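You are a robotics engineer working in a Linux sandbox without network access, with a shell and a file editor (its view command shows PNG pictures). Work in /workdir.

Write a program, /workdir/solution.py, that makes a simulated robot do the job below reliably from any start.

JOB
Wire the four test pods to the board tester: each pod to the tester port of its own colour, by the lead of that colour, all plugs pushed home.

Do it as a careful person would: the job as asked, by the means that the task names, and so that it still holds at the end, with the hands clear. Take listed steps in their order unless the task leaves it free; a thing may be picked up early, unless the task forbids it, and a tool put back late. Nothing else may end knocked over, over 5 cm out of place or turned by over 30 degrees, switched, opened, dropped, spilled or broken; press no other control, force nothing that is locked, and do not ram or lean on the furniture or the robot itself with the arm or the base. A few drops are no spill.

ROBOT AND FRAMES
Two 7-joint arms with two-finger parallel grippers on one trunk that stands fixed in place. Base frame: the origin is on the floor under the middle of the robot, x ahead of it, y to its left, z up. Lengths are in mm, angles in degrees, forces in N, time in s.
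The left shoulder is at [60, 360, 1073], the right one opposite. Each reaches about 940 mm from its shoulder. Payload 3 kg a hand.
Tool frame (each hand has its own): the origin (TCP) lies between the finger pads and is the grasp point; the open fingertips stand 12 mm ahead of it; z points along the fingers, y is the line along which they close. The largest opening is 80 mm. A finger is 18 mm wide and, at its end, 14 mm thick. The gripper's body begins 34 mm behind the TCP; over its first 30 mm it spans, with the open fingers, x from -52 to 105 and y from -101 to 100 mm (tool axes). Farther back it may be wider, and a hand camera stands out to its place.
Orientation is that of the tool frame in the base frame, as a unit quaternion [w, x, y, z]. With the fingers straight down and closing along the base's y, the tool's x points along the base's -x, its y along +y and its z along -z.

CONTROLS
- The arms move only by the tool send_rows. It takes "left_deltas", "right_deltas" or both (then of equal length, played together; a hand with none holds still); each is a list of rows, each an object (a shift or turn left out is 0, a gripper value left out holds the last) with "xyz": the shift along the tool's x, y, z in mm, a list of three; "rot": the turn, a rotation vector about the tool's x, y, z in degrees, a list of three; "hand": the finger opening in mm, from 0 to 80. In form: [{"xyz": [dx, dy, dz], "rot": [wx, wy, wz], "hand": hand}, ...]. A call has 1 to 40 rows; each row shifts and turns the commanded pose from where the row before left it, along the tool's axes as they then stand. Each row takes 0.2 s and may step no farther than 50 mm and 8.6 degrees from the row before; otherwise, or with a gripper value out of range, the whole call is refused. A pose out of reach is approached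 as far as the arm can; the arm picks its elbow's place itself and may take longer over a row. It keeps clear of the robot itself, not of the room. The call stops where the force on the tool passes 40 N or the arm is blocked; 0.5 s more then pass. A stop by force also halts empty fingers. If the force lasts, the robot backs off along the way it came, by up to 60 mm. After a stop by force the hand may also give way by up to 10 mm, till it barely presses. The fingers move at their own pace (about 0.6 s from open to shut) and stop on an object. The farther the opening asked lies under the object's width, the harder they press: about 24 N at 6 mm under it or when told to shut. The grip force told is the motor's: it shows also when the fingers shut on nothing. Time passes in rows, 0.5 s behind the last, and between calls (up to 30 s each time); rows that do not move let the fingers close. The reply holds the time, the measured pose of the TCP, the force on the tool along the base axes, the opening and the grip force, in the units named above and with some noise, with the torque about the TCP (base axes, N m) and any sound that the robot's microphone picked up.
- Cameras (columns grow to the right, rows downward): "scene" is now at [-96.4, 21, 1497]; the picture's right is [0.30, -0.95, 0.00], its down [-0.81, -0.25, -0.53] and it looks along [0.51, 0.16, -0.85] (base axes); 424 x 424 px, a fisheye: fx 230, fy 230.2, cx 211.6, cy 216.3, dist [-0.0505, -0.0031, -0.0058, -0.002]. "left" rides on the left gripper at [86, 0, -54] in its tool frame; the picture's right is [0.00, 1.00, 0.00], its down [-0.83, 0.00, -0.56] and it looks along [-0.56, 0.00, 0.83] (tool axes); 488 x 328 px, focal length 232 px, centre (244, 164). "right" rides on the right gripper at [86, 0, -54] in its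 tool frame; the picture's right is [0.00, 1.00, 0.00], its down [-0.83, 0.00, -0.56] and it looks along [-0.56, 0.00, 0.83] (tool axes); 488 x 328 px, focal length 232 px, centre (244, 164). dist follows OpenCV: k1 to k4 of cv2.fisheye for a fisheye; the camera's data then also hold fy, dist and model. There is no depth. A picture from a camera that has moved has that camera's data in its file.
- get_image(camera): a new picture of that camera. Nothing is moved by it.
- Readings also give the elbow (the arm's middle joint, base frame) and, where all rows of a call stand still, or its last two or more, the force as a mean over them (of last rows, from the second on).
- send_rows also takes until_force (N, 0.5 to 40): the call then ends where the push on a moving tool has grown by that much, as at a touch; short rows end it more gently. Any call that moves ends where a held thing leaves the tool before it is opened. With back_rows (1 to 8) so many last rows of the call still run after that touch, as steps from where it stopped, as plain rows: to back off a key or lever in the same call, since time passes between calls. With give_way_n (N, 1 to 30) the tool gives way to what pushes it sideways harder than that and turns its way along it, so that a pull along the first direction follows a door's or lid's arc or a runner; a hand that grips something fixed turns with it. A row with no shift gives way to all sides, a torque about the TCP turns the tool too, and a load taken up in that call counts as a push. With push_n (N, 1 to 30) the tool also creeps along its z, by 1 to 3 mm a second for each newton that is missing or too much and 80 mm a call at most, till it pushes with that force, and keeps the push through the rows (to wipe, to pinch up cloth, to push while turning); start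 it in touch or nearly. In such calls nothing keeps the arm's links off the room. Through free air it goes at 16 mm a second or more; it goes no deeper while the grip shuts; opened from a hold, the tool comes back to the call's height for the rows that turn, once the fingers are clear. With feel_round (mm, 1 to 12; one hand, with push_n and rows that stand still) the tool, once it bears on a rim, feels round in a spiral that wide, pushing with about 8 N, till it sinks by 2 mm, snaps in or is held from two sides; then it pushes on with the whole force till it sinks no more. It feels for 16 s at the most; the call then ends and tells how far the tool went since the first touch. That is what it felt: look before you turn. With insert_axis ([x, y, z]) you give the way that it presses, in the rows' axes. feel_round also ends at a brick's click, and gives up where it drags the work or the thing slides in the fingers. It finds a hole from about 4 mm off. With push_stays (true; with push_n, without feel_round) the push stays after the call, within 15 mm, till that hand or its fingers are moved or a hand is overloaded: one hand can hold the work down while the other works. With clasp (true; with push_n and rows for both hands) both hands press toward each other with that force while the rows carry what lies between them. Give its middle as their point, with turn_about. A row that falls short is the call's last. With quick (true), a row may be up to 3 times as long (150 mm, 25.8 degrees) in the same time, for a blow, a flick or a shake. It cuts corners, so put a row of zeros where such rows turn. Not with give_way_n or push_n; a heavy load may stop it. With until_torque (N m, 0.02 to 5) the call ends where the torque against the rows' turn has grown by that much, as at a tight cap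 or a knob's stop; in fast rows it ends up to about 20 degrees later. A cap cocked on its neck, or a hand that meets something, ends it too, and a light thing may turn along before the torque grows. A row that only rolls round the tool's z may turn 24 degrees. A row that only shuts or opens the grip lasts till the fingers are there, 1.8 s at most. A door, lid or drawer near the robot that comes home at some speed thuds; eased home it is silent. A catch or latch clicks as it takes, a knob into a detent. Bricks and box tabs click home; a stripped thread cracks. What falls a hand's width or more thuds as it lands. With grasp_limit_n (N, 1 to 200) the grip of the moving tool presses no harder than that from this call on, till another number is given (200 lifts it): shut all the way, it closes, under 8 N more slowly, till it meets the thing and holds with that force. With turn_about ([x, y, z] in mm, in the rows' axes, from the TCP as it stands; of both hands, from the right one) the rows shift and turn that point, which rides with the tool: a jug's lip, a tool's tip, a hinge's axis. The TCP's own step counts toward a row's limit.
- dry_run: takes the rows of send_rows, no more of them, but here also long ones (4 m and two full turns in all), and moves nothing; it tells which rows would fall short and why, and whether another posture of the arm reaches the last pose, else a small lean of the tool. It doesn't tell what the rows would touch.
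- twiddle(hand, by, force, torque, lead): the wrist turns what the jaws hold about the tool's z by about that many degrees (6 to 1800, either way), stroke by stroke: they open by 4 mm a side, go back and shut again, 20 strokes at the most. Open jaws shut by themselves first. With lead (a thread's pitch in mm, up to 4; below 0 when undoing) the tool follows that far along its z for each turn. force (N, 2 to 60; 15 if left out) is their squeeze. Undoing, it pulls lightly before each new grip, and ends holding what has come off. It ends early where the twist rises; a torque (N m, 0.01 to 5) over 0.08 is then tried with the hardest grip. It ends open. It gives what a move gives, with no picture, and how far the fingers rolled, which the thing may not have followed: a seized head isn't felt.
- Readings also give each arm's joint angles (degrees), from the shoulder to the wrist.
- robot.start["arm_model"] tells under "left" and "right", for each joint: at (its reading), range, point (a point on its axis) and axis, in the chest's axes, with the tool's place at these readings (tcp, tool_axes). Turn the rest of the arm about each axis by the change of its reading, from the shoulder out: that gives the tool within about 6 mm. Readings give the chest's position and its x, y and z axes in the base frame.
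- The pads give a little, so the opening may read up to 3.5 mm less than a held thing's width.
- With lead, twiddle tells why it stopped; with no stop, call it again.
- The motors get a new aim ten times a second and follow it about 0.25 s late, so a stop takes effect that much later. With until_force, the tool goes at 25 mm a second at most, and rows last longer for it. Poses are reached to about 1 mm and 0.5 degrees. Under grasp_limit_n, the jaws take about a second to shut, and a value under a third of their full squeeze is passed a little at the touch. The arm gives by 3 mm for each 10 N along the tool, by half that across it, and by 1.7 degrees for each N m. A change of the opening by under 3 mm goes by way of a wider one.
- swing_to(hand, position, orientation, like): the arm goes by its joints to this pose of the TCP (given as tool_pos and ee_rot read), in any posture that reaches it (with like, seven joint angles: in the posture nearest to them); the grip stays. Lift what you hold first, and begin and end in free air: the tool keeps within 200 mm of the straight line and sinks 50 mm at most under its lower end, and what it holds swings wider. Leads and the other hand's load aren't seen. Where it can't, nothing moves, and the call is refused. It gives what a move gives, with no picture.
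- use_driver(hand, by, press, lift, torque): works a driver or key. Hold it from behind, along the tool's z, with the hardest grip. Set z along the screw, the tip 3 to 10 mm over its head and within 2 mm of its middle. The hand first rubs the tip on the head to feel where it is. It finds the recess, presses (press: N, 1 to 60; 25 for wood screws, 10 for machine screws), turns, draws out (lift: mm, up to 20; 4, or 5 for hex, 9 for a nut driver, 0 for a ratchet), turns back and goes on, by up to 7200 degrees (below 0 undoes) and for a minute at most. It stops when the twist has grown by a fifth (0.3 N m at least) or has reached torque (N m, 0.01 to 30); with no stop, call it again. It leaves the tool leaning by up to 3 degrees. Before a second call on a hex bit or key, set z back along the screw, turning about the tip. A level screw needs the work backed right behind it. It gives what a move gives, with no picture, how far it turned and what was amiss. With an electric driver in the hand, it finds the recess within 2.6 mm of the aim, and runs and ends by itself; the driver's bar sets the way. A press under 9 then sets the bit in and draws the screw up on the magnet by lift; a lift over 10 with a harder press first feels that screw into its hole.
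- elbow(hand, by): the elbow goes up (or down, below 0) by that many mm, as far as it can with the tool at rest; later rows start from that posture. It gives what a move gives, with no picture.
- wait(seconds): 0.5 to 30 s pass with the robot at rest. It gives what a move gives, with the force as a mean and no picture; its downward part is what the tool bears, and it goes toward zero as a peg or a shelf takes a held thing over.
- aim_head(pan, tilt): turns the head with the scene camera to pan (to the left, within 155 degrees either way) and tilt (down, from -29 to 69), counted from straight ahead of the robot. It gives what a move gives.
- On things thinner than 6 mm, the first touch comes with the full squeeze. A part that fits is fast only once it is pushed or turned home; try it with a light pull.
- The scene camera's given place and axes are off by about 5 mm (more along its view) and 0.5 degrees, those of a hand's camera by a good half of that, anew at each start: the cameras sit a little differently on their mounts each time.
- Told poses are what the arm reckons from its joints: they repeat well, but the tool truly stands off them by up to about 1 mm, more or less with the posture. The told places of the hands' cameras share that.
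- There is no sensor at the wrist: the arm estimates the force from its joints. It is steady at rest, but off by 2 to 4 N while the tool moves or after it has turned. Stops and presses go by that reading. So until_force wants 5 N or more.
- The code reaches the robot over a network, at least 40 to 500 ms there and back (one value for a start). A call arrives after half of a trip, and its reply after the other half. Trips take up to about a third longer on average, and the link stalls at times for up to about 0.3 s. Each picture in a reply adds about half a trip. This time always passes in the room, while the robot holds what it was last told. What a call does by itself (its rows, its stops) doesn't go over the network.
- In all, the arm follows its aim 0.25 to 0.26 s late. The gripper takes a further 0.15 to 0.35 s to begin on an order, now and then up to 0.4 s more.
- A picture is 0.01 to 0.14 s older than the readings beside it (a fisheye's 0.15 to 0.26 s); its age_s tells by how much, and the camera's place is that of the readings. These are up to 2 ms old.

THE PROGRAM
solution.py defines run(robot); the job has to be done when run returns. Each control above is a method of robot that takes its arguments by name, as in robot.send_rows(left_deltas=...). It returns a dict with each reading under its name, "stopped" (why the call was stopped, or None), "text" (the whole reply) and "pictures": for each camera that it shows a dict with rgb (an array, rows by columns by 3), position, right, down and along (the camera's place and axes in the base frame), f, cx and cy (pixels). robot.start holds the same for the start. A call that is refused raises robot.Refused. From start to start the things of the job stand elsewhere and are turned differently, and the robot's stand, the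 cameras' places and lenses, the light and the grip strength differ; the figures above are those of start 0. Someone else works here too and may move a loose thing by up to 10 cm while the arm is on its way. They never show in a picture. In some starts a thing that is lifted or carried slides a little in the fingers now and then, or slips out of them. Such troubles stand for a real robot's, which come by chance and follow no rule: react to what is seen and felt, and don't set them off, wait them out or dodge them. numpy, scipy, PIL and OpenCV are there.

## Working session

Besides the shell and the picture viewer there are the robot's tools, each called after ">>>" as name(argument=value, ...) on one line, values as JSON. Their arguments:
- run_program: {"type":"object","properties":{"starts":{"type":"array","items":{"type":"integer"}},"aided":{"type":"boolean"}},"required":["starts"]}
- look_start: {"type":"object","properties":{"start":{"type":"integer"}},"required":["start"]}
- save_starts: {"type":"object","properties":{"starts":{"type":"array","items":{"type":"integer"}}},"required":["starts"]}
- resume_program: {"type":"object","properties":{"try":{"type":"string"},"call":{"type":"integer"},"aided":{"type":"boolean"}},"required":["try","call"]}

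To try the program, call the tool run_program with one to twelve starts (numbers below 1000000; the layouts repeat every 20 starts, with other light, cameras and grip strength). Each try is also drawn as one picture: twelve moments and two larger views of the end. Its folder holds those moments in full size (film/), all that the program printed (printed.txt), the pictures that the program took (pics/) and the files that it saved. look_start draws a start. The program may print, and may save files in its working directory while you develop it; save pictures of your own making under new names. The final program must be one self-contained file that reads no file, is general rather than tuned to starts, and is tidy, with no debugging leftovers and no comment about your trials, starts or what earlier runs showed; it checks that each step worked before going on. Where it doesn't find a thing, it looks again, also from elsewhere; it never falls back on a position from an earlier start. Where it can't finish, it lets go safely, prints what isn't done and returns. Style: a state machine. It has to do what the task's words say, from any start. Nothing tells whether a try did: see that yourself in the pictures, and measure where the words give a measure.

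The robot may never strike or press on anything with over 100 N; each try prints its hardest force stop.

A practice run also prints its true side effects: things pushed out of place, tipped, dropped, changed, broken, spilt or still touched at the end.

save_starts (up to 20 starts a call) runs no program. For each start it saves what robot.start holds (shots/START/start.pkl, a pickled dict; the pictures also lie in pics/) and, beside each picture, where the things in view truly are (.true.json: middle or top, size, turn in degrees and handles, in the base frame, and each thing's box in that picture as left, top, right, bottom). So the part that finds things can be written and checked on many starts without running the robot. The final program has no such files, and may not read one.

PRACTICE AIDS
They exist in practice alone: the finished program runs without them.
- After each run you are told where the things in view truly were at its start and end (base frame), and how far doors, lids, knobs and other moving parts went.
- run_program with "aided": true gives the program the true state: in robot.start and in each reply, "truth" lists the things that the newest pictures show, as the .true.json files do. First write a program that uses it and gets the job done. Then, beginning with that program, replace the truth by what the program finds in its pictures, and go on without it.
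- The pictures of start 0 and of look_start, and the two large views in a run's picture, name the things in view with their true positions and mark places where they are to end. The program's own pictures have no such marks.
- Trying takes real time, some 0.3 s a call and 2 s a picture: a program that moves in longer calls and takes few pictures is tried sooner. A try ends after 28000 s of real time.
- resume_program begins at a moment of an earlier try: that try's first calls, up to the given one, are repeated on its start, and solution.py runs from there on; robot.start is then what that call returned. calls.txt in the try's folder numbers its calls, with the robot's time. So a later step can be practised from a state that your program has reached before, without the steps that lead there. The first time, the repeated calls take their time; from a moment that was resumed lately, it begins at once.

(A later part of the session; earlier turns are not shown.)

```bash
cd /workdir && cat src/e_arm.py hooks.py tr.sh
```

```text
# ---------------------------------------------------------------- the arm

SHOULDER = np.array([60.0, -360.0, 1073.0])
STRETCH = 708.0


class Setback(Exception):
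    """A step has not worked."""


def in_reach(tool):
    """Whether the wrist stays near enough to the shoulder."""
    flange = tool.to_world([0.0, 0.0, -207.0])
    inward = tool.R @ unit((SHOULDER - flange) @ tool.R * [1, 1, 0])
    return np.linalg.norm(flange + 88.0 * inward - SHOULDER) < STRETCH


def swivel(tool):
    """The heading of the camera's side, counted on from the wrist's end stop."""
    arm, heading = tool.p - SHOULDER, facing(tool)
    stop = np.degrees(np.arctan2(arm[1], arm[0])) + 45.0
    return (np.degrees(np.arctan2(heading[1], heading[0])) - stop) % 360.0 + stop


def glide(start, goals, step, spin):
    """Rows that lead through the goals in straight lines, never turning across the end stop."""
    rows, last = [], start
    for goal in goals:
        swing = swivel(goal) - swivel(start)
        unswung = Pose(goal.p, turn(UP, -swing) @ goal.R)
        distance, tilt = start.gap(unswung)
        count = int(np.ceil(max(distance / step, (abs(swing) + tilt) / spin, 1.0)))
        for share in np.arange(1, count + 1) / count:
            pose = start.toward(unswung, share)
            pose = Pose(pose.p, turn(UP, swing * share) @ pose.R)
            delta, last = last.inverse() @ pose, pose
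            rows.append({"xyz": delta.p.tolist(), "rot": Rotation.from_matrix(delta.R).as_rotvec(degrees=True).tolist()})
        start = goal
    return rows


def tool_pose(reply, hand):
    return Pose(np.array(reply[f"{hand}_tool_pos"], float),
                Rotation.from_quat(np.roll(reply[f"{hand}_ee_rot"], -1)).as_matrix())


class Arm:
    """The right arm with its gripper and camera."""

    def __init__(self, robot):
        self.robot = robot
        self.reply = robot.start
        self.aim = self.pose
        self.camera = self.pose.inverse() @ View(robot.start["pictures"]["right"]).told
        self.mount = ORIGIN
        self.gains = np.ones(3, np.float32)
        self.snapped = False

    @property
    def pose(self):
        return tool_pose(self.reply, "right")

    @property
    def opening(self):
        return self.reply["right_width"]

    def send(self, rows, goal, **options):
        """Plays rows that end at `goal`. Returns why they ended early, or None."""
        for first in range(0, len(rows), 40):
            self.reply = self.robot.send_rows(right_deltas=rows[first:first + 40], **options)
            for sound in re.findall("snap|pop", str(self.reply.get("heard"))):
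                self.snapped = sound == "snap"
            short = [key for key in self.reply if "out of reach" in key]
            if self.reply["stopped"] or short:
                self.aim = self.pose
                return self.reply["stopped"] or short[0]
        self.aim = goal
        return None

    def move(self, *goals, step=40.0, spin=8.0, opening=None):
        """Goes through free air. A miss means that the robot aims elsewhere, and is made up for."""
        for _ in range(2):
            rows = glide(self.aim, goals, step, spin) + [{}]
            if opening is not None:
                rows[0]["hand"] = opening
            why = self.send(rows, goals[-1])
            if why:
                raise Setback(f"a move ended early: {why}")
            if self.pose.gap(self.aim)[0] < 4.0 or np.linalg.norm(self.reply["right_contact_force"]) > 7.0:
                return
            self.aim, goals = self.pose, goals[-1:]

    def drift(self, goal, step=40.0):
        """Goes toward a pose that need not be reached."""
        self.send(glide(self.aim, [goal], step, 8.0) + [{}, {}], goal)

    def touch(self, goal, force):
        """Creeps to `goal`, allowing for the arm's present lag. Returns whether something was met."""
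        start, goal = self.aim, goal.shifted(self.aim.p - self.pose.p)
        met = self.send(glide(start, [goal], 4.0, 4.0) + [{}], goal, until_force=force) is not None
        if met:
            way = goal.p - start.p
            self.aim = start.toward(goal, (self.pose.p - start.p) @ way / (way @ way + 1e-9))
        return met

    def grip(self, opening, force=200.0):
        self.send([{"hand": opening}, {}], self.aim, grasp_limit_n=force)

    def reaches(self, *goals):
        if not all(in_reach(goal) for goal in goals):
            return False
        reply = self.robot.dry_run(right_deltas=glide(self.aim, goals, 200.0, 40.0))
        return not any("fall short" in key for key in reply)

    def look(self):
        view = View(self.robot.get_image(camera="right")["pictures"]["right"])
        view.tool, view.opening = view.told @ self.camera.inverse(), self.opening
        view.rgb *= self.gains
        view.correct(self.mount)
        return view

    def look_from(self, place, axes):
        """A picture with the camera at `place`, or as near to it as the arm reaches."""
        tool = Pose(place - axes @ self.camera.p, axes)
        while not in_reach(tool):
            tool = tool.shifted(10.0 * level(SHOULDER - tool.p))
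        self.drift(tool)
        return self.look()


# ======================= dev hooks
import pickle as _pk, time as _tm, traceback as _tb
_print=print; _T=open('trace.txt','w') if __name__!='solution' or not __import__('os').path.exists('hooks.py') else None
def print(*a):
    if _T: _print(*a,file=_T,flush=True)
    if str(a[0])[:1].islower(): _print(*a)
class _Rec:
    def __init__(s,r): s._r=r; s.start=r.start; s.Refused=r.Refused; s.log=[]; s.pics=0; s.truth=[]
    def __getattr__(s,n):
        def call(**k):
            o=getattr(s._r,n)(**k)
            s.log.append((n,k,{a:b for a,b in o.items() if a!='pictures'},{c:{a:b for a,b in p.items() if a!='rgb'} for c,p in o['pictures'].items()}))
            if n=='get_image': s.pics+=1; s.truth=o.get('truth',[])
            return o
        return call
_J=[None]
def _r(v,n=1): return np.round(np.asarray(v,float),n).tolist()
def _ypr(P):
    R=_J[0].rig.R.T@P.R; x=R[:,0]; return _r(np.degrees([np.arctan2(x[0],-x[1]),np.arcsin(x[2]),np.arctan2(R[2,1],R[2,2])]),0)
def _pl(P): return f'{_r(_J[0].rig.to_local(P.p))} {_ypr(P)}'
def _err(P,colour):
    c=[t for t in _J[0].robot.truth if t['name']==colour+' plug']
    if not c: return ''
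    t=min(c,key=lambda t:np.linalg.norm(np.array(t['centre'])-P.p))
    return f"err{_r((P.to_world([-.5,0,0])-t['centre'])@P.R)} tilt {t['tilt']}"
def _wrap(cls,name,after):
    f=getattr(cls,name)
    def g(s,*a,**k):
        try: o=f(s,*a,**k)
        except Setback: after(s,None,*a,**k); raise
        after(s,o,*a,**k); return o
    setattr(cls,name,g)
_refit=refit; _S=[]
def refit(*a,**k):
    o=_refit(*a,**k); _S.append(round(o[1],2)); return o
def _sc():
    o=list(_S); _S.clear(); return o
_wrap(Job,'watch',lambda s,o,*a,**k:print(f'   watch p{s.robot.pics}',_sc(),_pl(s.task.plug),_err(s.task.plug,s.task.colour)))
def _cg(s,o):
    h=s.task.held; print(f'   held p{s.robot.pics}',_sc(),'tcp in plug',_r(h.inverse().p),'lean',_r(np.degrees(np.arctan2(h.R[2,0],h.R[0,0]))),'w',s.arm.opening,_err(s.arm.pose@h,s.task.colour))
_wrap(Job,'check_grip',_cg)
_wrap(Job,'sight',lambda s,o,v:print('   aside',_r(s.task.aside,2)))
def _snd(s,o,rows,goal,**k):
    j=_J[0]
    if j.rig is None: return
    if (k and 'grasp_limit_n' not in k) or o or _VERBOSE:
        F=np.array(s.reply['right_contact_force'])@j.rig.R
        print(f'   #{len(j.robot.log)}',list(k),'at',_r(j.rig.to_local(s.pose.p)),'off',_r((s.pose.p-goal.p)@j.rig.R) if goal else '','F',_r(F,0),'w',s.opening,s.reply.get('heard',''),(o or '').replace('it sank and bears again, or is held from two sides; the commanded pose is now the measured one','sank').replace('(right hand): the force on the tool changed by as much as was asked; the commanded pose now l','TOUCH'+' '*99)[:90].strip())
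_wrap(Arm,'send',_snd)
_VERBOSE=False
_step=Job.step
def _st(s,state):
    _J[0]=s; n=_step(s,state); t=s.task
    print(f"{state.name}>{n.name} #{len(s.robot.log)} p{s.robot.pics} t{s.arm.reply['time_s']:.0f}",f'{t.colour} {t.socket} {_pl(t.plug)} {(t.grip.lean,t.grip.skew) if t.grip else ""} {"tow" if t.tow else ""}{"across" if t.across else ""}{"prep" if t.wired is not None else ""}' if t and state.name in('CHOOSE','STAGE') else '')
    if state.name=='CHOOSE' and t: print('   loose',{c:[_r(s.rig.to_local(p.p)[:2],0) for p in v] for c,v in s.loose.items() if v},[f'{x.upper[0]}>{x.lower[0]}' for x in s.crossings])
    _sc()
    return n
_refit2=refit
def refit(views,guess,colour,slack,*a):
    o=_refit2(views,guess,colour,slack,*a)
    if slack is IN_SOCKET:
        d=guess.inverse()@o[0]; c=[t for t in _J[0].robot.truth if t['name']==colour+' plug' and np.linalg.norm(t['centre']-guess.p)<12]
        print('   seat',colour,_r(_J[0].rig.to_local(guess.p)[0],0),'score',round(o[1],2),'up',_r(-d.p[0]),'off',_r(d.p[1:]),'tilt',_r(np.degrees(d.R[1:,0])),[(t['tilt'],t['centre'][2]) for t in c])
    return o
Job.step=_st
_run=run
def run(robot):
    rec=_Rec(robot)
    try: _run(rec)
    except Exception: print('crash',_tb.format_exc()[-900:])
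    finally: _pk.dump((robot.start,rec.log),open('log.pkl','wb'))
MOST_SETBACKS,MOST_TASKS=5,8
#!/bin/bash
# tr.sh RUN_start.. : the decisions of a try
for n in "$@"; do echo "== $n"; grep -E "^[a-z]|CHOOSE>|STAGE>LAY|TOW>|UNPLUG>|PRESS>${X:+|$X}" /workdir/runs/$n/trace.txt | sed 's/CHOOSE>//; s/\.0\b//g; s/, /,/g' | cut -c1-${W:-120}; done
```

```bash
cd /workdir && cat src/a_geom.py src/c_plug.py
```

```text
"""Wires four test pods to a board tester with the leads of their colours.

The right hand does the work. It finds the sockets and calibrates its camera on
them, takes each plug off the bench with the fingers leaning, turns it upright
and pushes it home. Lengths are in mm, angles in degrees, forces in N.
"""
import enum
import itertools
import re
from collections import Counter
from dataclasses import dataclass, field, replace

import cv2
import numpy as np
from scipy import ndimage, sparse
from scipy.optimize import least_squares
from scipy.sparse import csgraph
from scipy.spatial import cKDTree
from scipy.spatial.transform import Rotation

X, Y, UP = np.eye(3)
COLOURS = ("red", "yellow", "blue", "white")


# ---------------------------------------------------------------- geometry

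def unit(v):
    v = np.asarray(v, float)
    return v / (np.linalg.norm(v, axis=-1, keepdims=True) + 1e-12)


def level(v):
    """The horizontal direction of a vector."""
    return unit([v[0], v[1], 0.0])


def at_height(p, z):
    return np.array([p[0], p[1], z], float)


def apart(a, b):
    """The distance between two points as seen from above."""
    return float(np.hypot(a[0] - b[0], a[1] - b[1]))


def cuts(starts, ends, line):
    """For each stretch and each piece of a line, as seen from above: at what share
    of the stretch they cut each other, or NaN."""
    way, piece, offset = (ends - starts)[:, None], np.diff(line, axis=0)[None], line[None, :-1] - starts[:, None]
    area = np.cross(way, piece)[..., 2]
    area[abs(area) < 1e-3] = np.nan
    share, along = np.cross(offset, piece)[..., 2] / area, np.cross(offset, way)[..., 2] / area
    return np.where((share >= 0) & (share < 1) & (along >= 0) & (along < 1), share, np.nan)


def turn(axis, degrees):
    return Rotation.from_rotvec(unit(axis) * np.radians(degrees)).as_matrix()


def angle_between(a, b):
    return np.degrees(np.arccos(np.clip(unit(a) @ unit(b), -1.0, 1.0)))


@dataclass
class Pose:
    """A frame: its origin p and its axes, the columns of R."""
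    p: np.ndarray
    R: np.ndarray

    def __matmul__(self, other):
        return Pose(self.p + self.R @ other.p, self.R @ other.R)

    def inverse(self):
        return Pose(-self.R.T @ self.p, self.R.T)

    def to_world(self, points):
        return np.asarray(points, float) @ self.R.T + self.p

    def to_local(self, points):
        return (np.asarray(points, float) - self.p) @ self.R

    def shifted(self, by):
        return Pose(self.p + by, self.R)

    def gap(self, other):
        """The distance and the angle to another pose."""
        angle = Rotation.from_matrix(self.R.T @ other.R).magnitude()
        return float(np.linalg.norm(self.p - other.p)), float(np.degrees(angle))

    def toward(self, other, share):
        spin = Rotation.from_matrix(self.R.T @ other.R).as_rotvec()
        return Pose(self.p + (other.p - self.p) * share,
                    self.R @ Rotation.from_rotvec(spin * share).as_matrix())


def small_move(x):
    """The pose given by a shift (mm) and a rotation vector (degrees)."""
    return Pose(np.array(x[:3], float), Rotation.from_rotvec(np.radians(x[3:6])).as_matrix())


def leaning(heading, lean):
    """Tool axes with the camera's side toward `heading`. The fingers point down,
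    leaning toward `heading` by `lean`."""
    s, c = np.sin(np.radians(lean)), np.cos(np.radians(lean))
    x, z = heading * c + UP * s, heading * s - UP * c
    return np.stack([x, np.cross(z, x), z], axis=1)


def facing(tool):
    """The heading of the camera's side of the hand."""
    return level(np.cross(UP, tool.R[:, 1]))


class View:
    """A picture of the hand's camera, with that camera's told place."""

    def __init__(self, picture):
        self.rgb = np.asarray(picture["rgb"], np.float32)
        self.f = float(picture["f"])
        self.middle = np.array([picture["cx"], picture["cy"]], float) - 0.5
        axes = np.stack([picture["right"], picture["down"], picture["along"]], axis=1)
        self.told = Pose(np.array(picture["position"], float), Rotation.from_matrix(axes).as_matrix())
        self.camera = self.told
        self.tool = None
        self.opening = 80.0

    def correct(self, mount):
        self.camera = self.told @ mount

    def project(self, points):
        q = self.camera.to_local(points)
        return self.middle + self.f * q[..., :2] / np.maximum(q[..., 2:], 1e-3)

    def rays(self, pixels):
        q = (np.asarray(pixels, float) - self.middle) / self.f
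        return np.concatenate([q, np.ones_like(q[..., :1])], axis=-1) @ self.camera.R.T

    def on_plane(self, pixels, z):
        rays = self.rays(pixels)
        return self.camera.p + rays * ((z - self.camera.p[2]) / rays[..., 2:])

    def holds(self, pixels, border=2):
        rows, columns = self.rgb.shape[:2]
        x, y = pixels[..., 0], pixels[..., 1]
        return (x > border) & (x < columns - 1 - border) & (y > border) & (y < rows - 1 - border)


def sample(image, pixels):
    """Image values at a two-dimensional array of pixel positions."""
    pixels = np.clip(pixels, -1e4, 1e4).astype(np.float32)
    return cv2.remap(image, pixels[..., 0], pixels[..., 1], cv2.INTER_LINEAR)


# ---------------------------------------------------------------- shapes

@dataclass
class Box:
    pose: Pose
    half: np.ndarray

    @staticmethod
    def between(frame, low, high):
        low, high = np.array(low, float), np.array(high, float)
        return Box(frame @ Pose((low + high) / 2, np.eye(3)), abs(high - low) / 2)

    def distance(self, points):
        """The distance of points from the box, below 0 inside it."""
        q = abs(self.pose.to_local(points)) - self.half
        return np.linalg.norm(np.maximum(q, 0), axis=-1) + np.minimum(q.max(axis=-1), 0)

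    def hides(self, eye, points):
        """Whether the box stands between the eye and each point."""
        start = self.pose.to_local(eye)
        way = self.pose.to_local(points) - start + 1e-9
        a, b = (-self.half - start) / way, (self.half - start) / way
        enter, leave = np.minimum(a, b).max(axis=-1), np.maximum(a, b).min(axis=-1)
        return (enter < leave) & (enter < 1) & (leave > 0)

    def skin(self, step):
        """Points on the surface."""
        grids = [np.linspace(-h, h, int(np.ceil(2 * h / step)) + 1) for h in self.half]
        q = np.stack(np.meshgrid(*grids), axis=-1).reshape(-1, 3)
        return self.pose.to_world(q[(abs(q) >= self.half - 1e-6).any(axis=1)])


ORIGIN = Pose(np.zeros(3), np.eye(3))

# A plug's frame lies in the middle of its body: x toward the tip, y across its width.
BODY = np.array([14.0, 8.5, 5.5])
ROUNDING = 1.2
TIP = Box.between(ORIGIN, (14.0, -6.0, -2.25), (23.0, 6.0, 2.25))
TAIL_END = np.array([-24.0, 0.0, 0.0])
SLEEVE_RADII = (3.6, 2.5)


def finger_boxes(tool, opening):
    """The fingers as a camera sees them."""
    boxes = []
    for side in (-1, 1):
        inner = opening / 2 + 0.8
        for near, far, reach, z0, z1 in ((0, 15, 10.5, -10.5, 10.5), (5, 21, 12, -20, -9), (9, 27, 13, -40, -20)):
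            boxes.append(Box.between(tool, (-reach, side * (inner + near), z0), (reach, side * (inner + far), z1)))
    return boxes


def visible(view, points):
    free = view.holds(view.project(points)) & (view.camera.to_local(points)[..., 2] > 10)
    for box in finger_boxes(view.tool, view.opening):
        free &= ~box.hides(view.camera.p, points)
    return free


# ---------------------------------------------------------------- colours

def ramp(x, low, high):
    return np.clip((x - low) / (high - low), 0.0, 1.0)


def likeness(rgb, colour):
    """From 0 to 1, how well white-balanced pixels fit a colour, whatever their brightness."""
    r, g, b = np.moveaxis(np.log(rgb + 8.0), -1, 0)
    if colour == "red":
        return ramp(r - np.maximum(g, b), 0.15, 0.45) * ramp(g - b, 0.45, 0.25)
    if colour == "blue":
        return ramp(b - g, 0.03, 0.25) * ramp(b - r, 0.15, 0.4)
    glare = ramp(rgb[..., :2].min(axis=-1), 215.0, 240.0)
    yellowish = ramp(np.minimum(r, g) - b, 0.15 - 0.09 * glare, 0.4 - 0.26 * glare)
    if colour == "yellow":
        return yellowish * ramp(r - g, -0.2, -0.08) * ramp(r - g, 0.55, 0.35)
    return ramp(g - r, 0.3, 0.14) * ramp(r - g, 0.25, 0.12) * ramp(abs(b - (r + g) / 2), 0.32, 0.18) * (1 - yellowish)


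def surround(view, place, axes):
    """The colour of the patch round a socket."""
    offsets = np.array([[x, y, 0.0] for x in (-10, -5, 0, 5, 10) for y in (-9, 9)]) @ axes.T
    if not visible(view, place + offsets).all() or unit(view.camera.p - place)[2] < 0.5:
        return None
    return np.median(sample(view.rgb, view.project(place + offsets)[None])[0], axis=0)


def read_colours(views, rig):
    """The colour of each socket, and the gains that make the white ones neutral."""
    patches = []
    for place in rig.to_world(SOCKETS):
        seen = [c for c in (surround(view, place, rig.R) for view in views) if c is not None]
        if not seen:
            return None, None
        seen.sort(key=lambda c: c.min())
        patches.append(np.median(seen[:max(1, len(seen) // 2)], axis=0))
    patches = np.array(patches)
    white = patches[np.argsort(patches.max(axis=1) / (patches.min(axis=1) + 8))[:2]].mean(axis=0)
    gains = (white.mean() / white).astype(np.float32)
    names = [max(COLOURS, key=lambda colour: likeness(patch * gains, colour)) for patch in patches]
    on_tester = abs(SOCKETS[:, 0]) < 100
    for group in (on_tester, ~on_tester):
        if sorted(np.array(names)[group]) != sorted(COLOURS):
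            return None, None
    return names, gains


# ---------------------------------------------------------------- a plug's pose

def box_edges(half, rounding, eye):
    """Points on the edges of a rounded box that face the eye (in the box's frame).
    Yields them with the edge's direction, the outward direction and whether it is outline."""
    for axis in range(3):
        i, j = (axis + 1) % 3, (axis + 2) % 3
        length = half[axis] - rounding - 0.8
        for si, sj in itertools.product((-1, 1), repeat=2):
            facing = (si * eye[i] > half[i] - rounding, sj * eye[j] > half[j] - rounding)
            if not any(facing):
                continue
            points = np.zeros((max(2, int(length)), 3))
            points[:, axis] = np.linspace(-length, length, len(points))
            points[:, i], points[:, j] = si * (half[i] - rounding), sj * (half[j] - rounding)
            along, out = np.eye(3)[axis], unit(si * np.eye(3)[i] + sj * np.eye(3)[j])
            if not all(facing):
                side = unit(np.cross(along, eye - points[0]))
                out = side * np.sign(side @ out)
            yield points + rounding * out, along, out, not all(facing)


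def plug_edges(eye):
    """The edge points of a plug that an eye (in the plug's frame) sees: places, directions,
    outward directions and kinds (0: coloured outline, 1: fold in the body, 2: metal tip)."""
    body, core = Box(ORIGIN, BODY + 0.3), Box.between(ORIGIN, (-24, -4.2, -4.2), (-14.5, 4.2, 4.2))
    blade = Box(TIP.pose, TIP.half + [-0.4, 0.8, 0.8])
    parts = []
    for points, along, out, outline in box_edges(BODY, ROUNDING, eye):
        beyond = points + 60 * unit(points - eye)
        keep = ~core.hides(eye, beyond) & ~blade.hides(eye, points)
        parts.append((points[keep], along, out, 0 if outline else 1))
    for points, along, out, outline in box_edges(TIP.half, 0.3, eye - TIP.pose.p):
        points = points + TIP.pose.p
        if outline:
            parts.append((points[~body.hides(eye, points) & (points[:, 0] > 15) & ((points[:, 0] < 20.5) | (along[0] == 0))], along, out, 2))
    for sign in (-1, 1):
        out = sign * unit(np.cross([1.0, 0, 0], eye))
        share = np.linspace(0.2, 0.9, 4)[:, None]
        points = [-BODY[0], 0, 0] + share * [-10.0, 0, 0] + out * (SLEEVE_RADII[0] + share * np.diff(SLEEVE_RADII))
        parts.append((points[~body.hides(eye, points + 60 * unit(points - eye))], np.array([1.0, 0, 0]), out, 0))
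    counts = [len(part[0]) for part in parts]
    return (np.concatenate([part[0] for part in parts]),
            *(np.repeat([part[k] for part in parts], counts, axis=0) for k in (1, 2, 3)))


EDGE_STEPS = np.arange(-12.0, 12.01, 0.25)


def edge_evidence(view, plug, colour):
    """For the plug's edge points in one view: how strongly an edge shows at each step along
    their normals, and how a small move of the plug shifts them along these normals."""
    points, along, out, kinds = plug_edges(plug.to_local(view.camera.p))
    keep = visible(view, plug.to_world(points))
    if keep.sum() < 8:
        return None
    points, along, out, kinds = points[keep], along[keep], out[keep], kinds[keep]
    pixels = view.project(plug.to_world(points))
    tangent = view.project(plug.to_world(points + along)) - pixels
    normal = unit(tangent[:, ::-1] * [1, -1])
    normal *= np.where(((view.project(plug.to_world(points + out)) - pixels) * normal).sum(1) < 0, -1, 1)[:, None]
    line = pixels[:, None] + EDGE_STEPS[None, :, None] * normal[:, None]
    rgb = np.mean([sample(view.rgb, line + k * tangent[:, None]) for k in (-0.7, 0, 0.7)], axis=0)
    rgb = ndimage.gaussian_filter1d(rgb, 2.0, axis=1)
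    strength = np.linalg.norm(np.gradient(rgb, axis=1), axis=2) * 4
    own = likeness(rgb, colour)
    inside, outside = (ndimage.shift(own, (0, k), order=0, mode="nearest") for k in (7, -7))
    gate = np.where(kinds[:, None] == 0, (0.1 + 0.9 * inside) * (1 - (0.4 if colour == "white" else 0.75) * outside),
                    np.where(kinds[:, None] == 1, 0.5 * inside * outside, 0.6))
    scale = 0.08 * (np.median(rgb[kinds == 0, len(EDGE_STEPS) // 2 - 8].max(axis=1)) if (kinds == 0).any() else 100) + 2
    peaks = strength >= ndimage.maximum_filter1d(strength, 3, axis=1)
    evidence = np.where(peaks, gate * strength ** 2 / (strength ** 2 + scale ** 2), 0.0)
    slopes = np.stack([((view.project((plug @ small_move(0.1 * step)).to_world(points)) - pixels) * normal).sum(1) / 0.1
                       for step in np.eye(6)], axis=1)
    return evidence, slopes, kinds, view.f / np.linalg.norm(plug.p - view.camera.p)


def fit_plug(views, guess, colour, slack, reach=3.0):
    """Draws the plug's model onto the edges in the views, starting within `reach` of them.
    `slack` tells how far it may stray from the guess: along, then about its own axes.
    Returns the pose and the share of its outline that was found."""
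    plug, found = guess, 0.0
    for width in (reach, reach * 0.7, reach * 0.5, reach * 0.35, 0.6, 0.4, 0.3):
        offset = guess.inverse() @ plug
        strayed = np.concatenate([offset.p, np.degrees(Rotation.from_matrix(offset.R).as_rotvec())])
        rows, aims, outline = [np.diag(1 / np.array(slack, float))], [-strayed / slack], []
        for view in views:
            result = edge_evidence(view, plug, colour)
            if result is None:
                continue
            evidence, slopes, kinds, pixels_per_mm = result
            sigma = max(width * pixels_per_mm, 0.7)
            weights = evidence * np.exp(-0.5 * (EDGE_STEPS / sigma) ** 2)
            total = weights.sum(axis=1)
            trust = np.sqrt(np.minimum(total, 1.0)) / (1.5 * sigma)
            rows.append(slopes * trust[:, None])
            aims.append(weights @ EDGE_STEPS / (total + 1e-9) * trust)
            outline.append(np.minimum(total / np.where(kinds == 2, 0.6, 1.0), 1.0)[kinds != 1])
        if not outline:
            return guess, 0.0
        plug = plug @ small_move(np.linalg.lstsq(np.vstack(rows), np.concatenate(aims), rcond=None)[0])
        found = float(np.concatenate(outline).mean())
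    return plug, found


def lying(place, heading, on_edge=False):
    """The pose of a plug that lies on the bench at `place`, flat or on its narrow side."""
    axes = np.stack([heading, np.cross(UP, heading), UP], axis=1)
    return Pose(place + UP * BODY[1 if on_edge else 2], axes @ turn([1, 0, 0], 90 if on_edge else 0))
```

```bash
cd /workdir && cat src/b_rig.py src/d_bench.py; cat ed.py pv.py
```

```text
# ---------------------------------------------------------------- the rig

# Sockets in the rig's frame: x along the row, y away from the robot, z up from the bench.
SOCKETS = np.array([[x, 0.0, 22.0] if abs(x) > 100 else [x, 9.0, 28.0]
                    for x in (-190.0, -132.0, -48.0, -16.0, 16.0, 48.0, 132.0, 190.0)])
SLOT = (12.8, 5.4)


def dark_spots(view):
    """Small dark spots that are bright all round: what sockets look like from afar."""
    value = cv2.GaussianBlur(view.rgb.max(axis=2), (0, 0), 0.7)
    closed = cv2.morphologyEx(value, cv2.MORPH_CLOSE, cv2.getStructuringElement(cv2.MORPH_ELLIPSE, (9, 9)))
    depth = cv2.GaussianBlur((closed - value) / (closed + 30.0), (0, 0), 1.0)
    rows, columns = np.nonzero((depth == ndimage.maximum_filter(depth, 7)) & (depth > 0.1))
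    spots = np.stack([columns, rows], axis=1).astype(float)
    if len(spots) == 0:
        return spots
    angles = np.linspace(0, 2 * np.pi, 16, endpoint=False)
    ring = sample(value, spots[:, None] + 6.5 * np.stack([np.cos(angles), np.sin(angles)], axis=1))
    rise = (np.quantile(ring, 0.1, axis=1) - value[rows, columns]) / (np.median(ring, axis=1) + 30.0)
    best = np.argsort(-rise)[:30]
    return spots[best[rise[best] > 0.1]]


def find_rig(view):
    """The rig's frame from the pattern of its sockets in one picture, or None."""
    spots = dark_spots(view)
    rays = view.rays(spots) if len(spots) else np.zeros((0, 3))
    spots, rays = spots[rays[:, 2] < -0.3], rays[rays[:, 2] < -0.3]
    if len(spots) < 6:
        return None
    slopes = rays / -rays[:, 2:]
    tree = cKDTree(spots)
    best = (0.0, None, None)
    for (i, j), (a, b) in itertools.product(itertools.product((0, 1), (6, 7)),
                                            itertools.permutations(range(len(spots)), 2)):
        drop = (SOCKETS[j, 0] - SOCKETS[i, 0]) / np.linalg.norm(slopes[b] - slopes[a])
        along = unit(slopes[b] - slopes[a])
        axes = np.stack([along, np.cross(UP, along), UP], axis=1)
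        rig = Pose(view.camera.p + drop * slopes[a] - axes @ SOCKETS[i], axes)
        if not 200 < drop < 800 or rig.p[:2] @ axes[:2, 1] < 0:
            continue
        miss, nearest = tree.query(view.project(rig.to_world(SOCKETS)))
        score = np.clip(1 - (miss / 3.0) ** 2, 0, 1).sum()
        if score > best[0]:
            best = (score, rig, (miss < 3.0, spots[nearest]))
    score, rig, match = best
    if score < 5.0:
        return None
    found, pixels = match

    def moved(x):
        return rig @ small_move([*x[:3], 0, 0, x[3]])

    fit = least_squares(lambda x: (view.project(moved(x).to_world(SOCKETS)) - pixels)[found].ravel(), np.zeros(4))
    return moved(fit.x)


def find_slot(view, guess, axes, reach):
    """The pixel of the middle of the slot that lies within `reach` of `guess`, or None."""
    step, half = 0.25, np.array([10.0, 6.5])
    sight = unit(view.camera.p - guess)
    blur = 0.8 * np.linalg.norm(view.camera.p - guess) / view.f
    if sight[2] < 0.25:
        return None
    xs, ys = (np.arange(-h - reach, h + reach + step / 2, step) for h in half)
    pixels = view.project(guess + xs[None, :, None] * axes[:, 0] + ys[:, None, None] * axes[:, 1])
    if not view.holds(pixels).all():
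        return None
    patch = sample(view.rgb.max(axis=2), pixels)
    tx, ty = (np.arange(-h, h + step / 2, step) for h in half)
    slot = (abs(tx)[None, :] < SLOT[0] / 2) & (abs(ty)[:, None] < SLOT[1] / 2)
    template = cv2.GaussianBlur(1 - slot.astype(np.float32), (0, 0), blur / step)
    match = cv2.matchTemplate(patch, template, cv2.TM_CCOEFF_NORMED)
    row, column = np.unravel_index(match.argmax(), match.shape)
    if match[row, column] < 0.8 or not (0 < row < match.shape[0] - 1 and 0 < column < match.shape[1] - 1):
        return None

    def peak(a, b, c):
        return 0.5 * (a - c) / min(a - 2 * b + c, -1e-9)

    dx = (column + peak(*match[row, column - 1:column + 2])) * step - reach
    dy = (row + peak(*match[row - 1:row + 2, column])) * step - reach
    return view.project(guess + dx * axes[:, 0] + dy * axes[:, 1])


def calibrate(views, rig):
    """Fits the rig's frame and the error of the camera's mount to the slots in all views.
    Returns the frame, the mount and how often each socket was seen."""
    x = np.zeros(10)

    def unpack(x):
        return rig @ small_move([*x[:3], 0, 0, x[3]]), small_move(x[4:])

    def misses(x):
        frame, mount = unpack(x)
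        places, out = frame.to_world(SOCKETS), [x[4:7] / 10.0, x[7:] / 1.0]
        for view, indices, pixels in seen:
            view.correct(mount)
            out.append((view.project(places[indices]) - pixels).ravel())
        return np.concatenate(out)

    for reach in (11.0, 4.0):
        frame, mount = unpack(x)
        seen, counts = [], np.zeros(len(SOCKETS), int)
        for view in views:
            view.correct(mount)
            slots = [find_slot(view, place, frame.R, reach) for place in frame.to_world(SOCKETS)]
            indices = [i for i, slot in enumerate(slots) if slot is not None]
            if indices:
                seen.append((view, indices, np.array([slots[i] for i in indices])))
                counts[indices] += 1
        x = least_squares(misses, x, loss="soft_l1", f_scale=0.5).x
    spread = float(np.median(abs(misses(x))))
    frame, mount = unpack(x)
    for view in views:
        view.correct(mount)
    return frame, mount, counts, spread


# ---------------------------------------------------------------- the bench from above

@dataclass
class Crossing:
    """One lead lying on another, and how far along each it is, from 0 to 1."""
    upper: str
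    lower: str
    along_upper: float
    along_lower: float


class Plan:
    """The bench round the rig as seen from above, put together from several views."""
    STEP = 1.25
    X, Y = np.arange(-380.0, 480.0, STEP), np.arange(-280.0, 70.0, STEP)

    def __init__(self, views, rig, height):
        local = np.stack([*np.meshgrid(self.X, self.Y), np.full((len(self.Y), len(self.X)), height)], axis=-1)
        self.rig, self.points = rig, rig.to_world(local)
        self.on_rig = (abs(local[..., 0]) < PLATE[0] + 3) & (local[..., 1] > PLATE[1] - 3)
        self.rgb = np.zeros(local.shape, np.float32)
        nearest = np.full(local.shape[:2], np.inf)
        for view in views:
            distance = np.linalg.norm(self.points - view.camera.p, axis=-1)
            coarse = visible(view, self.points[::4, ::4]).astype(np.uint8)
            free = cv2.resize(cv2.erode(coarse, np.ones((3, 3))), distance.shape[::-1], interpolation=cv2.INTER_NEAREST) > 0
            better = free & (distance < nearest)
            self.rgb[better] = sample(view.rgb, view.project(self.points))[better]
            nearest[better] = distance[better]
        self.seen = np.isfinite(nearest)
        self.maps = {colour: self.colour_map(colour) for colour in COLOURS}
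        self.others = {colour: np.max([self.maps[other] for other in COLOURS if other != colour], axis=0)
                       for colour in COLOURS}

    def colour_map(self, colour):
        rgb = cv2.GaussianBlur(self.rgb, (0, 0), 0.6)
        score = likeness(rgb, colour)
        if colour == "white":
            red = np.where(self.seen, rgb[..., 0], 255)
            ground = cv2.morphologyEx(red, cv2.MORPH_OPEN, np.ones((27, 27), np.uint8))
            score = score * ramp((red + 8) / (ground + 8), 1.2, 1.6)
        return (score * (self.seen & ~self.on_rig)).astype(np.float32)

    def cell(self, point):
        return np.unravel_index(np.linalg.norm(self.points[..., :2] - point[:2], axis=-1).argmin(), self.seen.shape)

    def lumps(self, colour):
        """Places and directions of patches of a colour that are about as big as a plug."""
        mask = (self.maps[colour] > 0.45).astype(np.uint8)
        disc = cv2.getStructuringElement(cv2.MORPH_ELLIPSE, (7, 7))
        labels, count = ndimage.label(cv2.morphologyEx(mask, cv2.MORPH_OPEN, disc))
        depth = cv2.distanceTransform(mask, cv2.DIST_L2, 5)
        for label in range(1, count + 1):
            points, inside = self.points[labels == label], depth[labels == label]
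            if 150 < len(points) * self.STEP ** 2 < 1800 and inside.max() * self.STEP < 15:
                middle = np.average(points, axis=0, weights=np.maximum(inside - 0.6 * inside.max(), 0))
                near = points[np.linalg.norm(points - middle, axis=1) < 25]
                yield middle, level(np.linalg.svd(near - near.mean(axis=0), full_matrices=False)[2][0])

    def values(self, image, points):
        return sample(image, (self.rig.to_local(points)[None, :, :2] - [self.X[0], self.Y[0]]) / self.STEP)[0]

    def clutter(self, colour, points):
        """How much of the bench under these points is covered by leads of other colours."""
        return float(self.values(self.others[colour], points).mean())

    def route(self, colour, plugs):
        """The course of a loose lead, from its first plug to its second."""
        cable = self.points[self.trace(colour, *(plug.to_world(TAIL_END) for plug in plugs[::-1]))]
        first, second = (plug.to_world(10.0 * X) for plug in plugs)
        return np.vstack([first, ndimage.uniform_filter1d(cable, 9, axis=0)[::4], second])

    def crossings(self, routes):
        found = []
        for (upper, route), (lower, other) in itertools.permutations(routes.items(), 2):
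            shares = cuts(route[:-1], route[1:], other)
            for i, j in np.argwhere(np.isfinite(shares)):
                near = route[i] + shares[i, j] * (route[i + 1] - route[i]) + self.STEP * np.array([X, -X, Y, -Y])
                if self.values(self.maps[upper] - self.maps[lower], near).mean() > 0:
                    found.append(Crossing(upper, lower, i / len(route), j / len(other)))
        return found

    def trace(self, colour, start, end):
        """The cells along a lead's cable between two points."""
        cost = (1.0 + 30.0 * (1 - self.maps[colour]) ** 2).ravel()
        index = np.arange(cost.size).reshape(self.seen.shape)
        pairs = [(index[:, :-1], index[:, 1:], 1.0), (index[:-1], index[1:], 1.0),
                 (index[:-1, :-1], index[1:, 1:], 1.41), (index[:-1, 1:], index[1:, :-1], 1.41)]
        a, b = (np.concatenate([pair[k].ravel() for pair in pairs]) for k in (0, 1))
        length = np.concatenate([np.full(pair[0].size, pair[2]) for pair in pairs])
        graph = sparse.csr_matrix((length * (cost[a] + cost[b]), (a, b)), shape=(cost.size, cost.size))
        before = csgraph.dijkstra(graph, directed=False, indices=index[self.cell(start)], return_predecessors=True)[1]
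        path = [index[self.cell(end)]]
        while before[path[-1]] >= 0:
            path.append(before[path[-1]])
        return np.unravel_index(path, self.seen.shape)


PLATE = (226.0, -19.0)
ON_BENCH = (8.0, 8.0, 1.5, 6.0, 5.0, 25.0)


def colour_share(views, plug, colour):
    """How much of the plug's body and sleeve shows the colour."""
    inner = [[x, y, 0.0] for x in (-10, -3, 3, 10) for y in (-3, 3)] + [[x, 0.0, 0.0] for x in (-17, -19, -21, -23)]
    points, shares = plug.to_world(inner), []
    for view in views:
        keep = visible(view, points)
        if keep.any():
            shares.append(likeness(sample(view.rgb, view.project(points[keep])[None])[0], colour))
    return float(np.concatenate(shares).mean()) if shares else 0.0


def best_plug(views, place, direction, colour, bench):
    """The plug that best explains a coloured patch, and how well it does."""
    best = (None, 0.0)
    for heading, on_edge in itertools.product((direction, -direction), (False, True)):
        guess = lying(at_height(place, bench), heading, on_edge)
        plug, found = fit_plug(views, guess, colour, ON_BENCH)
        score = found * colour_share(views, plug, colour) * (0.92 if on_edge else 1.0)
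        if score > best[1]:
            best = (plug, score)
    return best


def find_plugs(views, plan, colour, bench, wanted):
    """The loose plugs of one colour, at most as many as wanted."""
    found = []
    for place, direction in plan.lumps(colour) if wanted else ():
        near = sorted((view for view in views if visible(view, place)), key=lambda view: np.linalg.norm(view.camera.p - place))
        plug, score = best_plug(near[:3], place, direction, colour, bench)
        if score > 0.3:
            found.append((score, plug))
    found.sort(key=lambda item: -item[0])
    return [plug for _, plug in found[:wanted]]


def refit(views, guess, colour, slack, shifts=(0.0,)):
    """The plug near a guess, tried at several shifts along its length, and how well it fits."""
    fits = [fit_plug(views, guess @ small_move([shift, 0, 0, 0, 0, 0]), colour, slack) for shift in shifts]
    return max(((plug, found * colour_share(views, plug, colour)) for plug, found in fits), key=lambda fit: fit[1])
def sub(f,a,b,cnt=1):
    s=open(f).read(); assert a in s,(f,a); open(f,'w').write(s.replace(a,b,cnt))
def between(f,a,b,new):
    s=open(f).read(); i=s.index(a); j=s.index(b,i+1) if b else len(s); open(f,'w').write(s[:i]+new+s[j:])
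A,B,C,D,E,F,G=('src/'+n+'.py' for n in ('a_geom','b_rig','c_plug','d_bench','e_arm','f_grips','g_job'))
from rl import *
# pv.py RUN p [p..] : plan views ending at picture p (3 views), with found plugs and truth
ims=[]
R=Run(sys.argv[1])
for a in sys.argv[2:]:
    p=int(a.rstrip('+')); n=4 if a.endswith('+') else 3
    vs=R.v[p-n+1:p+1]; plan=Plan(vs,R.rig,5.0)
    im=plan.rgb.clip(0,255).astype(np.uint8)[::-1].copy()
    def px(P): q=R.rig.to_local(P); return (int((q[0]-Plan.X[0])/1.25),int(im.shape[0]-1-(q[1]-Plan.Y[0])/1.25))
    for c in COLOURS:
        for place,d in plan.lumps(c):
            near=sorted((v for v in vs if visible(v,place)),key=lambda v:np.linalg.norm(v.camera.p-place))
            plug,score=best_plug(near[:3],place,d,c,R.rig.p[2])
            cv2.putText(im,f'{c[0]}{score:.2f}',(px(place)[0]-18,px(place)[1]-12),0,.38,(255,0,255),1)
    cv2.putText(im,a,(45,15),0,.5,(255,255,0),1)
    ims.append(im[20:-20,40:-60])
    T={}
    for k in range(p-n+1,p+1):
        for t in R.truth[k]:
            if 'plug' in t['name']: T[t['name'][0]+str(r(R.rig.to_local(t['centre']),0))]=1
    if T and os.environ.get('T'): print(a,' '.join(sorted(T)).replace('.0','').replace(' ',''))
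show(ims,2)
```

```bash
cd /workdir && ls runs | tail -20; grep -n "" runs/042_start107/trace.txt | sed -n '/red/,$p' | cut -c1-170 | grep -vE "aside|push_n|INSERT>|RELEASE>|CARRY>" | tail -90
```

```text
037_start101
037_start106
037_start114
037_start115
037_start116
037_start117
037_start118
037_start119
038_start107
039_start107
040_start107
041_start107
042_start105
042_start107
042_start114
042_start115
042_start116
042_start118
042_start119
042_start123
137:STAGE>CHOOSE #322 p83 t507 
138:CHOOSE>GRIP #329 p86 t515 blue 2 [-196.7, -118.0, 4.3] [-98.0, -0.0, 0.0] (50.0, 0.0) 
139:   loose {'red': [[152.0, -137.0]], 'blue': [[-197.0, -118.0], [137.0, -56.0]], 'white': [[-135.0, -189.0], [207.0, -175.0]]} []
140:   watch p87 [0.68] [-196.9, -118.4, 5.2] [-98.0, -0.0, -1.0] err[-0.8, -0.8, 0.2] tilt 90
141:   #333 ['until_force'] at [-192.4, -118.4, 15.8] off [0.2, -1.1, 2.4] F [-0.0, -1.0, 1.0] w 24.9  
142:GRIP>CARRY #334 p87 t527 
143:   held p88 [0.41] tcp in plug [-5.2, -0.3, 10.6] lean 50.2 w 16.2 err[-0.4, 0.3, -0.7] tilt 91
144:   held p89 [0.67] tcp in plug [-5.2, -0.4, 11.0] lean 50.3 w 16.2 err[-0.1, 1.3, -0.0] tilt 2
147:   held p90 [0.67] tcp in plug [-5.2, -0.5, 11.2] lean 50.1 w 16.2 err[-0.2, 0.4, 0.2] tilt 2
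148:   #341 ['until_force'] at [-49.5, -2.9, 57.7] off [-1.5, -1.6, 8.8] F [-1.0, -0.0, 0.0] w 16.2  stopped in row 4 TOUCH
152:CHOOSE>GRIP #352 p93 t556 blue 6 [132.2, -54.6, 4.5] [78.0, -3.0, 1.0] (15, 0) 
153:   loose {'red': [[151.0, -136.0]], 'blue': [[132.0, -55.0]], 'white': [[-135.0, -190.0], [207.0, -175.0]]} []
154:   watch p94 [0.68] [131.2, -54.9, 4.9] [77.0, -5.0, -1.0] err[-0.0, 0.5, -1.0] tilt 90
155:   #356 ['until_force'] at [131.2, -55.1, 18.7] off [-0.1, -0.4, -0.2] F [-1.0, 0.0, -0.0] w 25.2  
156:GRIP>STAGE #357 p94 t565 
157:   #360 ['until_force'] at [104.0, -143.0, 18.8] off [-0.4, 0.3, -0.2] F [-0.0, 0.0, 1.0] w 15.9  
158:STAGE>CHOOSE #362 p94 t572 
159:CHOOSE>GRIP #369 p97 t579 blue 6 [104.0, -140.6, 6.1] [39.0, -7.0, -1.0] (0, 0) 
160:   loose {'red': [[149.0, -143.0]], 'blue': [[104.0, -141.0]], 'white': [[-135.0, -190.0], [207.0, -175.0]]} []
161:   watch p98 [0.78] [104.0, -140.9, 7.0] [39.0, -2.0, 0.0] err[0.0, 0.5, 0.0] tilt 83
162:   #373 ['until_force'] at [103.6, -140.9, 19.5] off [-2.0, 1.0, 1.9] F [-3.0, 2.0, 7.0] w 24.6  
163:GRIP>STAGE #374 p98 t588 
164:   #377 ['until_force'] at [93.0, -153.1, 19.1] off [-0.2, -0.1, 1.9] F [-0.0, -1.0, 1.0] w 15.9  stopped in row 4 TOUCH
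165:STAGE>CHOOSE #379 p98 t594 
166:CHOOSE>GRIP #386 p101 t601 blue 6 [93.5, -148.8, 5.9] [30.0, -6.0, -1.0] (30.0, 0.0) 
167:   loose {'red': [[145.0, -148.0]], 'blue': [[93.0, -149.0]], 'white': [[-135.0, -190.0], [207.0, -175.0]]} []
168:   watch p102 [0.7] [93.5, -149.4, 6.4] [30.0, -5.0, -0.0] err[0.6, 0.4, -0.5] tilt 83
169:   #390 ['until_force'] at [92.7, -148.4, 18.7] off [0.0, -0.7, -0.7] F [-1.0, 1.0, 2.0] w 24.9  
170:GRIP>STAGE #391 p102 t610 
171:   #394 ['until_force'] at [90.4, -143.1, 18.4] off [-0.1, -0.6, -0.7] F [-1.0, 1.0, -1.0] w 16.2  
172:STAGE>TILT #394 p102 t613 blue 6 [92.0, -144.0, 5.5] [60.0, 0.0, 0.0] (30.0, 0.0) 
173:TILT>CARRY #397 p102 t618 
174:   held p103 [0.42] tcp in plug [-4.5, -0.5, 12.2] lean 50.1 w 16.2 err[-0.1, 0.7, -1.6] tilt 98
175:   held p104 [0.58] tcp in plug [-4.5, -0.5, 12.5] lean 49.7 w 16.2 err[0.0, 0.1, -1.4] tilt 9
178:   held p105 [0.52] tcp in plug [-4.2, -0.4, 12.5] lean 49.7 w 16.2 err[0.1, -0.1, -1.8] tilt 8
179:   #404 ['until_force'] at [130.8, -12.5, 49.2] off [0.1, -0.5, 2.5] F [1.0, 1.0, 0.0] w 16.2  stopped in row 3 TOUCH
183:CHOOSE>GRIP #415 p108 t648 white 4 [-134.6, -189.4, 4.9] [-87.0, -1.0, 4.0] (50.0, 0.0) 
184:   loose {'red': [[143.0, -140.0]], 'white': [[-135.0, -189.0], [207.0, -175.0]]} []
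185:   watch p109 [0.76] [-135.1, -189.9, 4.9] [-88.0, -1.0, 3.0] err[-0.4, 0.1, -0.1] tilt 90
186:   #419 ['until_force'] at [-129.4, -189.3, 15.8] off [0.5, -0.7, -0.7] F [1.0, 1.0, -1.0] w 25.2  
187:GRIP>CARRY #420 p109 t658 
188:   held p110 [0.51] tcp in plug [-6.1, -0.0, 11.2] lean 50.2 w 16.5 err[-0.8, 0.6, -1.3] tilt 91
189:   held p111 [0.41] tcp in plug [-7.0, -0.1, 10.9] lean 50.0 w 16.2 err[0.9, 0.2, -0.5] tilt 2
192:   held p112 [0.49] tcp in plug [-6.1, -0.2, 10.6] lean 49.9 w 16.2 err[-0.1, 0.8, 0.1] tilt 2
193:   #427 ['until_force'] at [14.0, -1.3, 67.8] off [-2.8, 0.1, 21.4] F [-1.0, -2.0, 3.0] w 16.2  stopped in row 2 TOUCH
197:CHOOSE>GRIP #438 p115 t686 white 7 [195.3, -175.1, 4.5] [62.0, -1.0, 1.0] (30.0, 0.0) 
198:   loose {'red': [[147.0, -127.0]], 'white': [[195.0, -175.0]]} []
199:   watch p116 [0.82] [195.3, -175.1, 4.7] [62.0, -2.0, -1.0] err[0.1, 0.7, -0.3] tilt 90
200:   #442 ['until_force'] at [193.8, -173.9, 19.6] off [0.6, 0.0, -0.2] F [1.0, 1.0, -0.0] w 25.2  
201:GRIP>STAGE #443 p116 t696 
202:   #446 ['until_force'] at [233.1, -127.1, 19.6] off [-0.2, -0.2, 0.2] F [1.0, 2.0, 1.0] w 15.9  
203:STAGE>TILT #446 p116 t700 white 7 [236.0, -128.0, 5.5] [62.0, 0.0, 0.0] (30.0, 0.0) 
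204:TILT>CARRY #449 p116 t705 
205:   held p117 [0.47] tcp in plug [-4.9, -0.4, 12.5] lean 50.3 w 16.2 err[0.2, 0.5, 0.0] tilt 90
206:   held p118 [0.59] tcp in plug [-4.9, -0.3, 12.4] lean 50.5 w 15.9 err[-0.4, 0.2, -0.2] tilt 1
209:   held p119 [0.61] tcp in plug [-5.0, -0.3, 12.5] lean 50.6 w 15.9 err[0.3, 0.2, -0.4] tilt 1
210:   #456 ['until_force'] at [189.4, -12.5, 47.8] off [-0.1, -0.4, 1.5] F [-0.0, -0.0, 2.0] w 16.2  
214:CHOOSE>CHECK #460 p119 t724 
215:   seat yellow -132.0 score 0.45 up -0.6 off [0.3, -0.2] tilt [-1.9, -1.4] [(1, 797.0)]
216:   seat blue -48.0 score 0.47 up 1.1 off [-2.1, 1.5] tilt [4.5, -4.9] [(7, 804.0)]
217:   seat red -16.0 score 0.45 up -0.6 off [-0.4, 0.2] tilt [0.5, -1.6] [(2, 803.0)]
218:   seat white 16.0 score 0.47 up -0.7 off [-0.3, 0.5] tilt [-0.5, 0.5] [(1, 803.0)]
219:   seat yellow 48.0 score 0.38 up -0.5 off [0.3, 0.3] tilt [-2.3, -2.9] [(2, 803.0)]
220:   seat blue 132.0 score 0.43 up -0.3 off [-0.1, -1.4] tilt [-0.1, 2.6] [(4, 797.0)]
221:   seat white 190.0 score 0.59 up -0.3 off [-0.3, 0.8] tilt [0.6, -1.3] []
222:CHECK>PRESS #472 p124 t737 
223:   #477 ['until_force'] at [-47.9, 5.4, 71.2] off [0.5, 0.3, 13.7] F [-2.0, -1.0, 1.0] w 9.0  stopped in row 5 TOUCH
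224:PRESS>CHOOSE #480 p124 t749 
225:CHOOSE>CHECK #480 p124 t749 
226:   seat yellow -132.0 score 0.45 up -0.8 off [0.1, -0.1] tilt [-1.8, -1.4] [(1, 797.0)]
227:   seat blue -48.0 score 0.46 up -0.2 off [-0.6, 2.0] tilt [0.0, -6.5] [(7, 803.0)]
228:   seat red -16.0 score 0.44 up -0.6 off [-0.5, 0.3] tilt [0.5, -0.6] [(1, 803.0)]
229:   seat white 16.0 score 0.46 up -0.8 off [-0.4, 0.5] tilt [-0.3, 0.6] [(1, 803.0)]
230:   seat yellow 48.0 score 0.41 up -0.6 off [0.3, 0.7] tilt [-1.5, -1.6] [(2, 803.0)]
231:   seat blue 132.0 score 0.44 up -0.3 off [-0.3, -0.9] tilt [0.1, 2.5] [(4, 797.0)]
232:   seat white 190.0 score 0.57 up -0.3 off [-0.8, 1.2] tilt [0.8, -2.1] [(1, 797.0)]
233:CHECK>PRESS #492 p129 t761 
234:   #497 ['until_force'] at [-48.4, 6.6, 70.6] off [-0.4, 1.2, 13.6] F [-0.0, 1.0, 0.0] w 9.3  stopped in row 5 TOUCH
235:PRESS>CHOOSE #500 p129 t774 
236:CHOOSE>CHECK #500 p129 t774 
237:   seat yellow -132.0 score 0.47 up -0.7 off [0.1, 0.0] tilt [-1.7, -1.2] [(1, 797.0)]
238:   seat blue -48.0 score 0.47 up -0.6 off [-0.5, 1.4] tilt [-0.4, -2.2] [(3, 803.0)]
239:   seat red -16.0 score 0.45 up -0.8 off [-0.6, 0.2] tilt [0.4, -1.5] [(1, 803.0)]
240:   seat white 16.0 score 0.44 up -0.9 off [-0.6, 0.3] tilt [-0.7, -0.3] [(1, 803.0)]
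241:   seat yellow 48.0 score 0.41 up -1.1 off [0.2, 0.6] tilt [-1.1, 0.5] [(2, 803.0)]
242:   seat blue 132.0 score 0.43 up -0.5 off [-0.3, -1.2] tilt [-0.1, 2.2] [(4, 797.0)]
243:   seat white 190.0 score 0.57 up -0.5 off [-0.6, 0.8] tilt [0.2, -1.1] [(1, 797.0)]
244:CHECK>FINISH #512 p134 t786 
245:not done: the red pod has no plug
246:FINISH>DONE #514 p134 t790 
```

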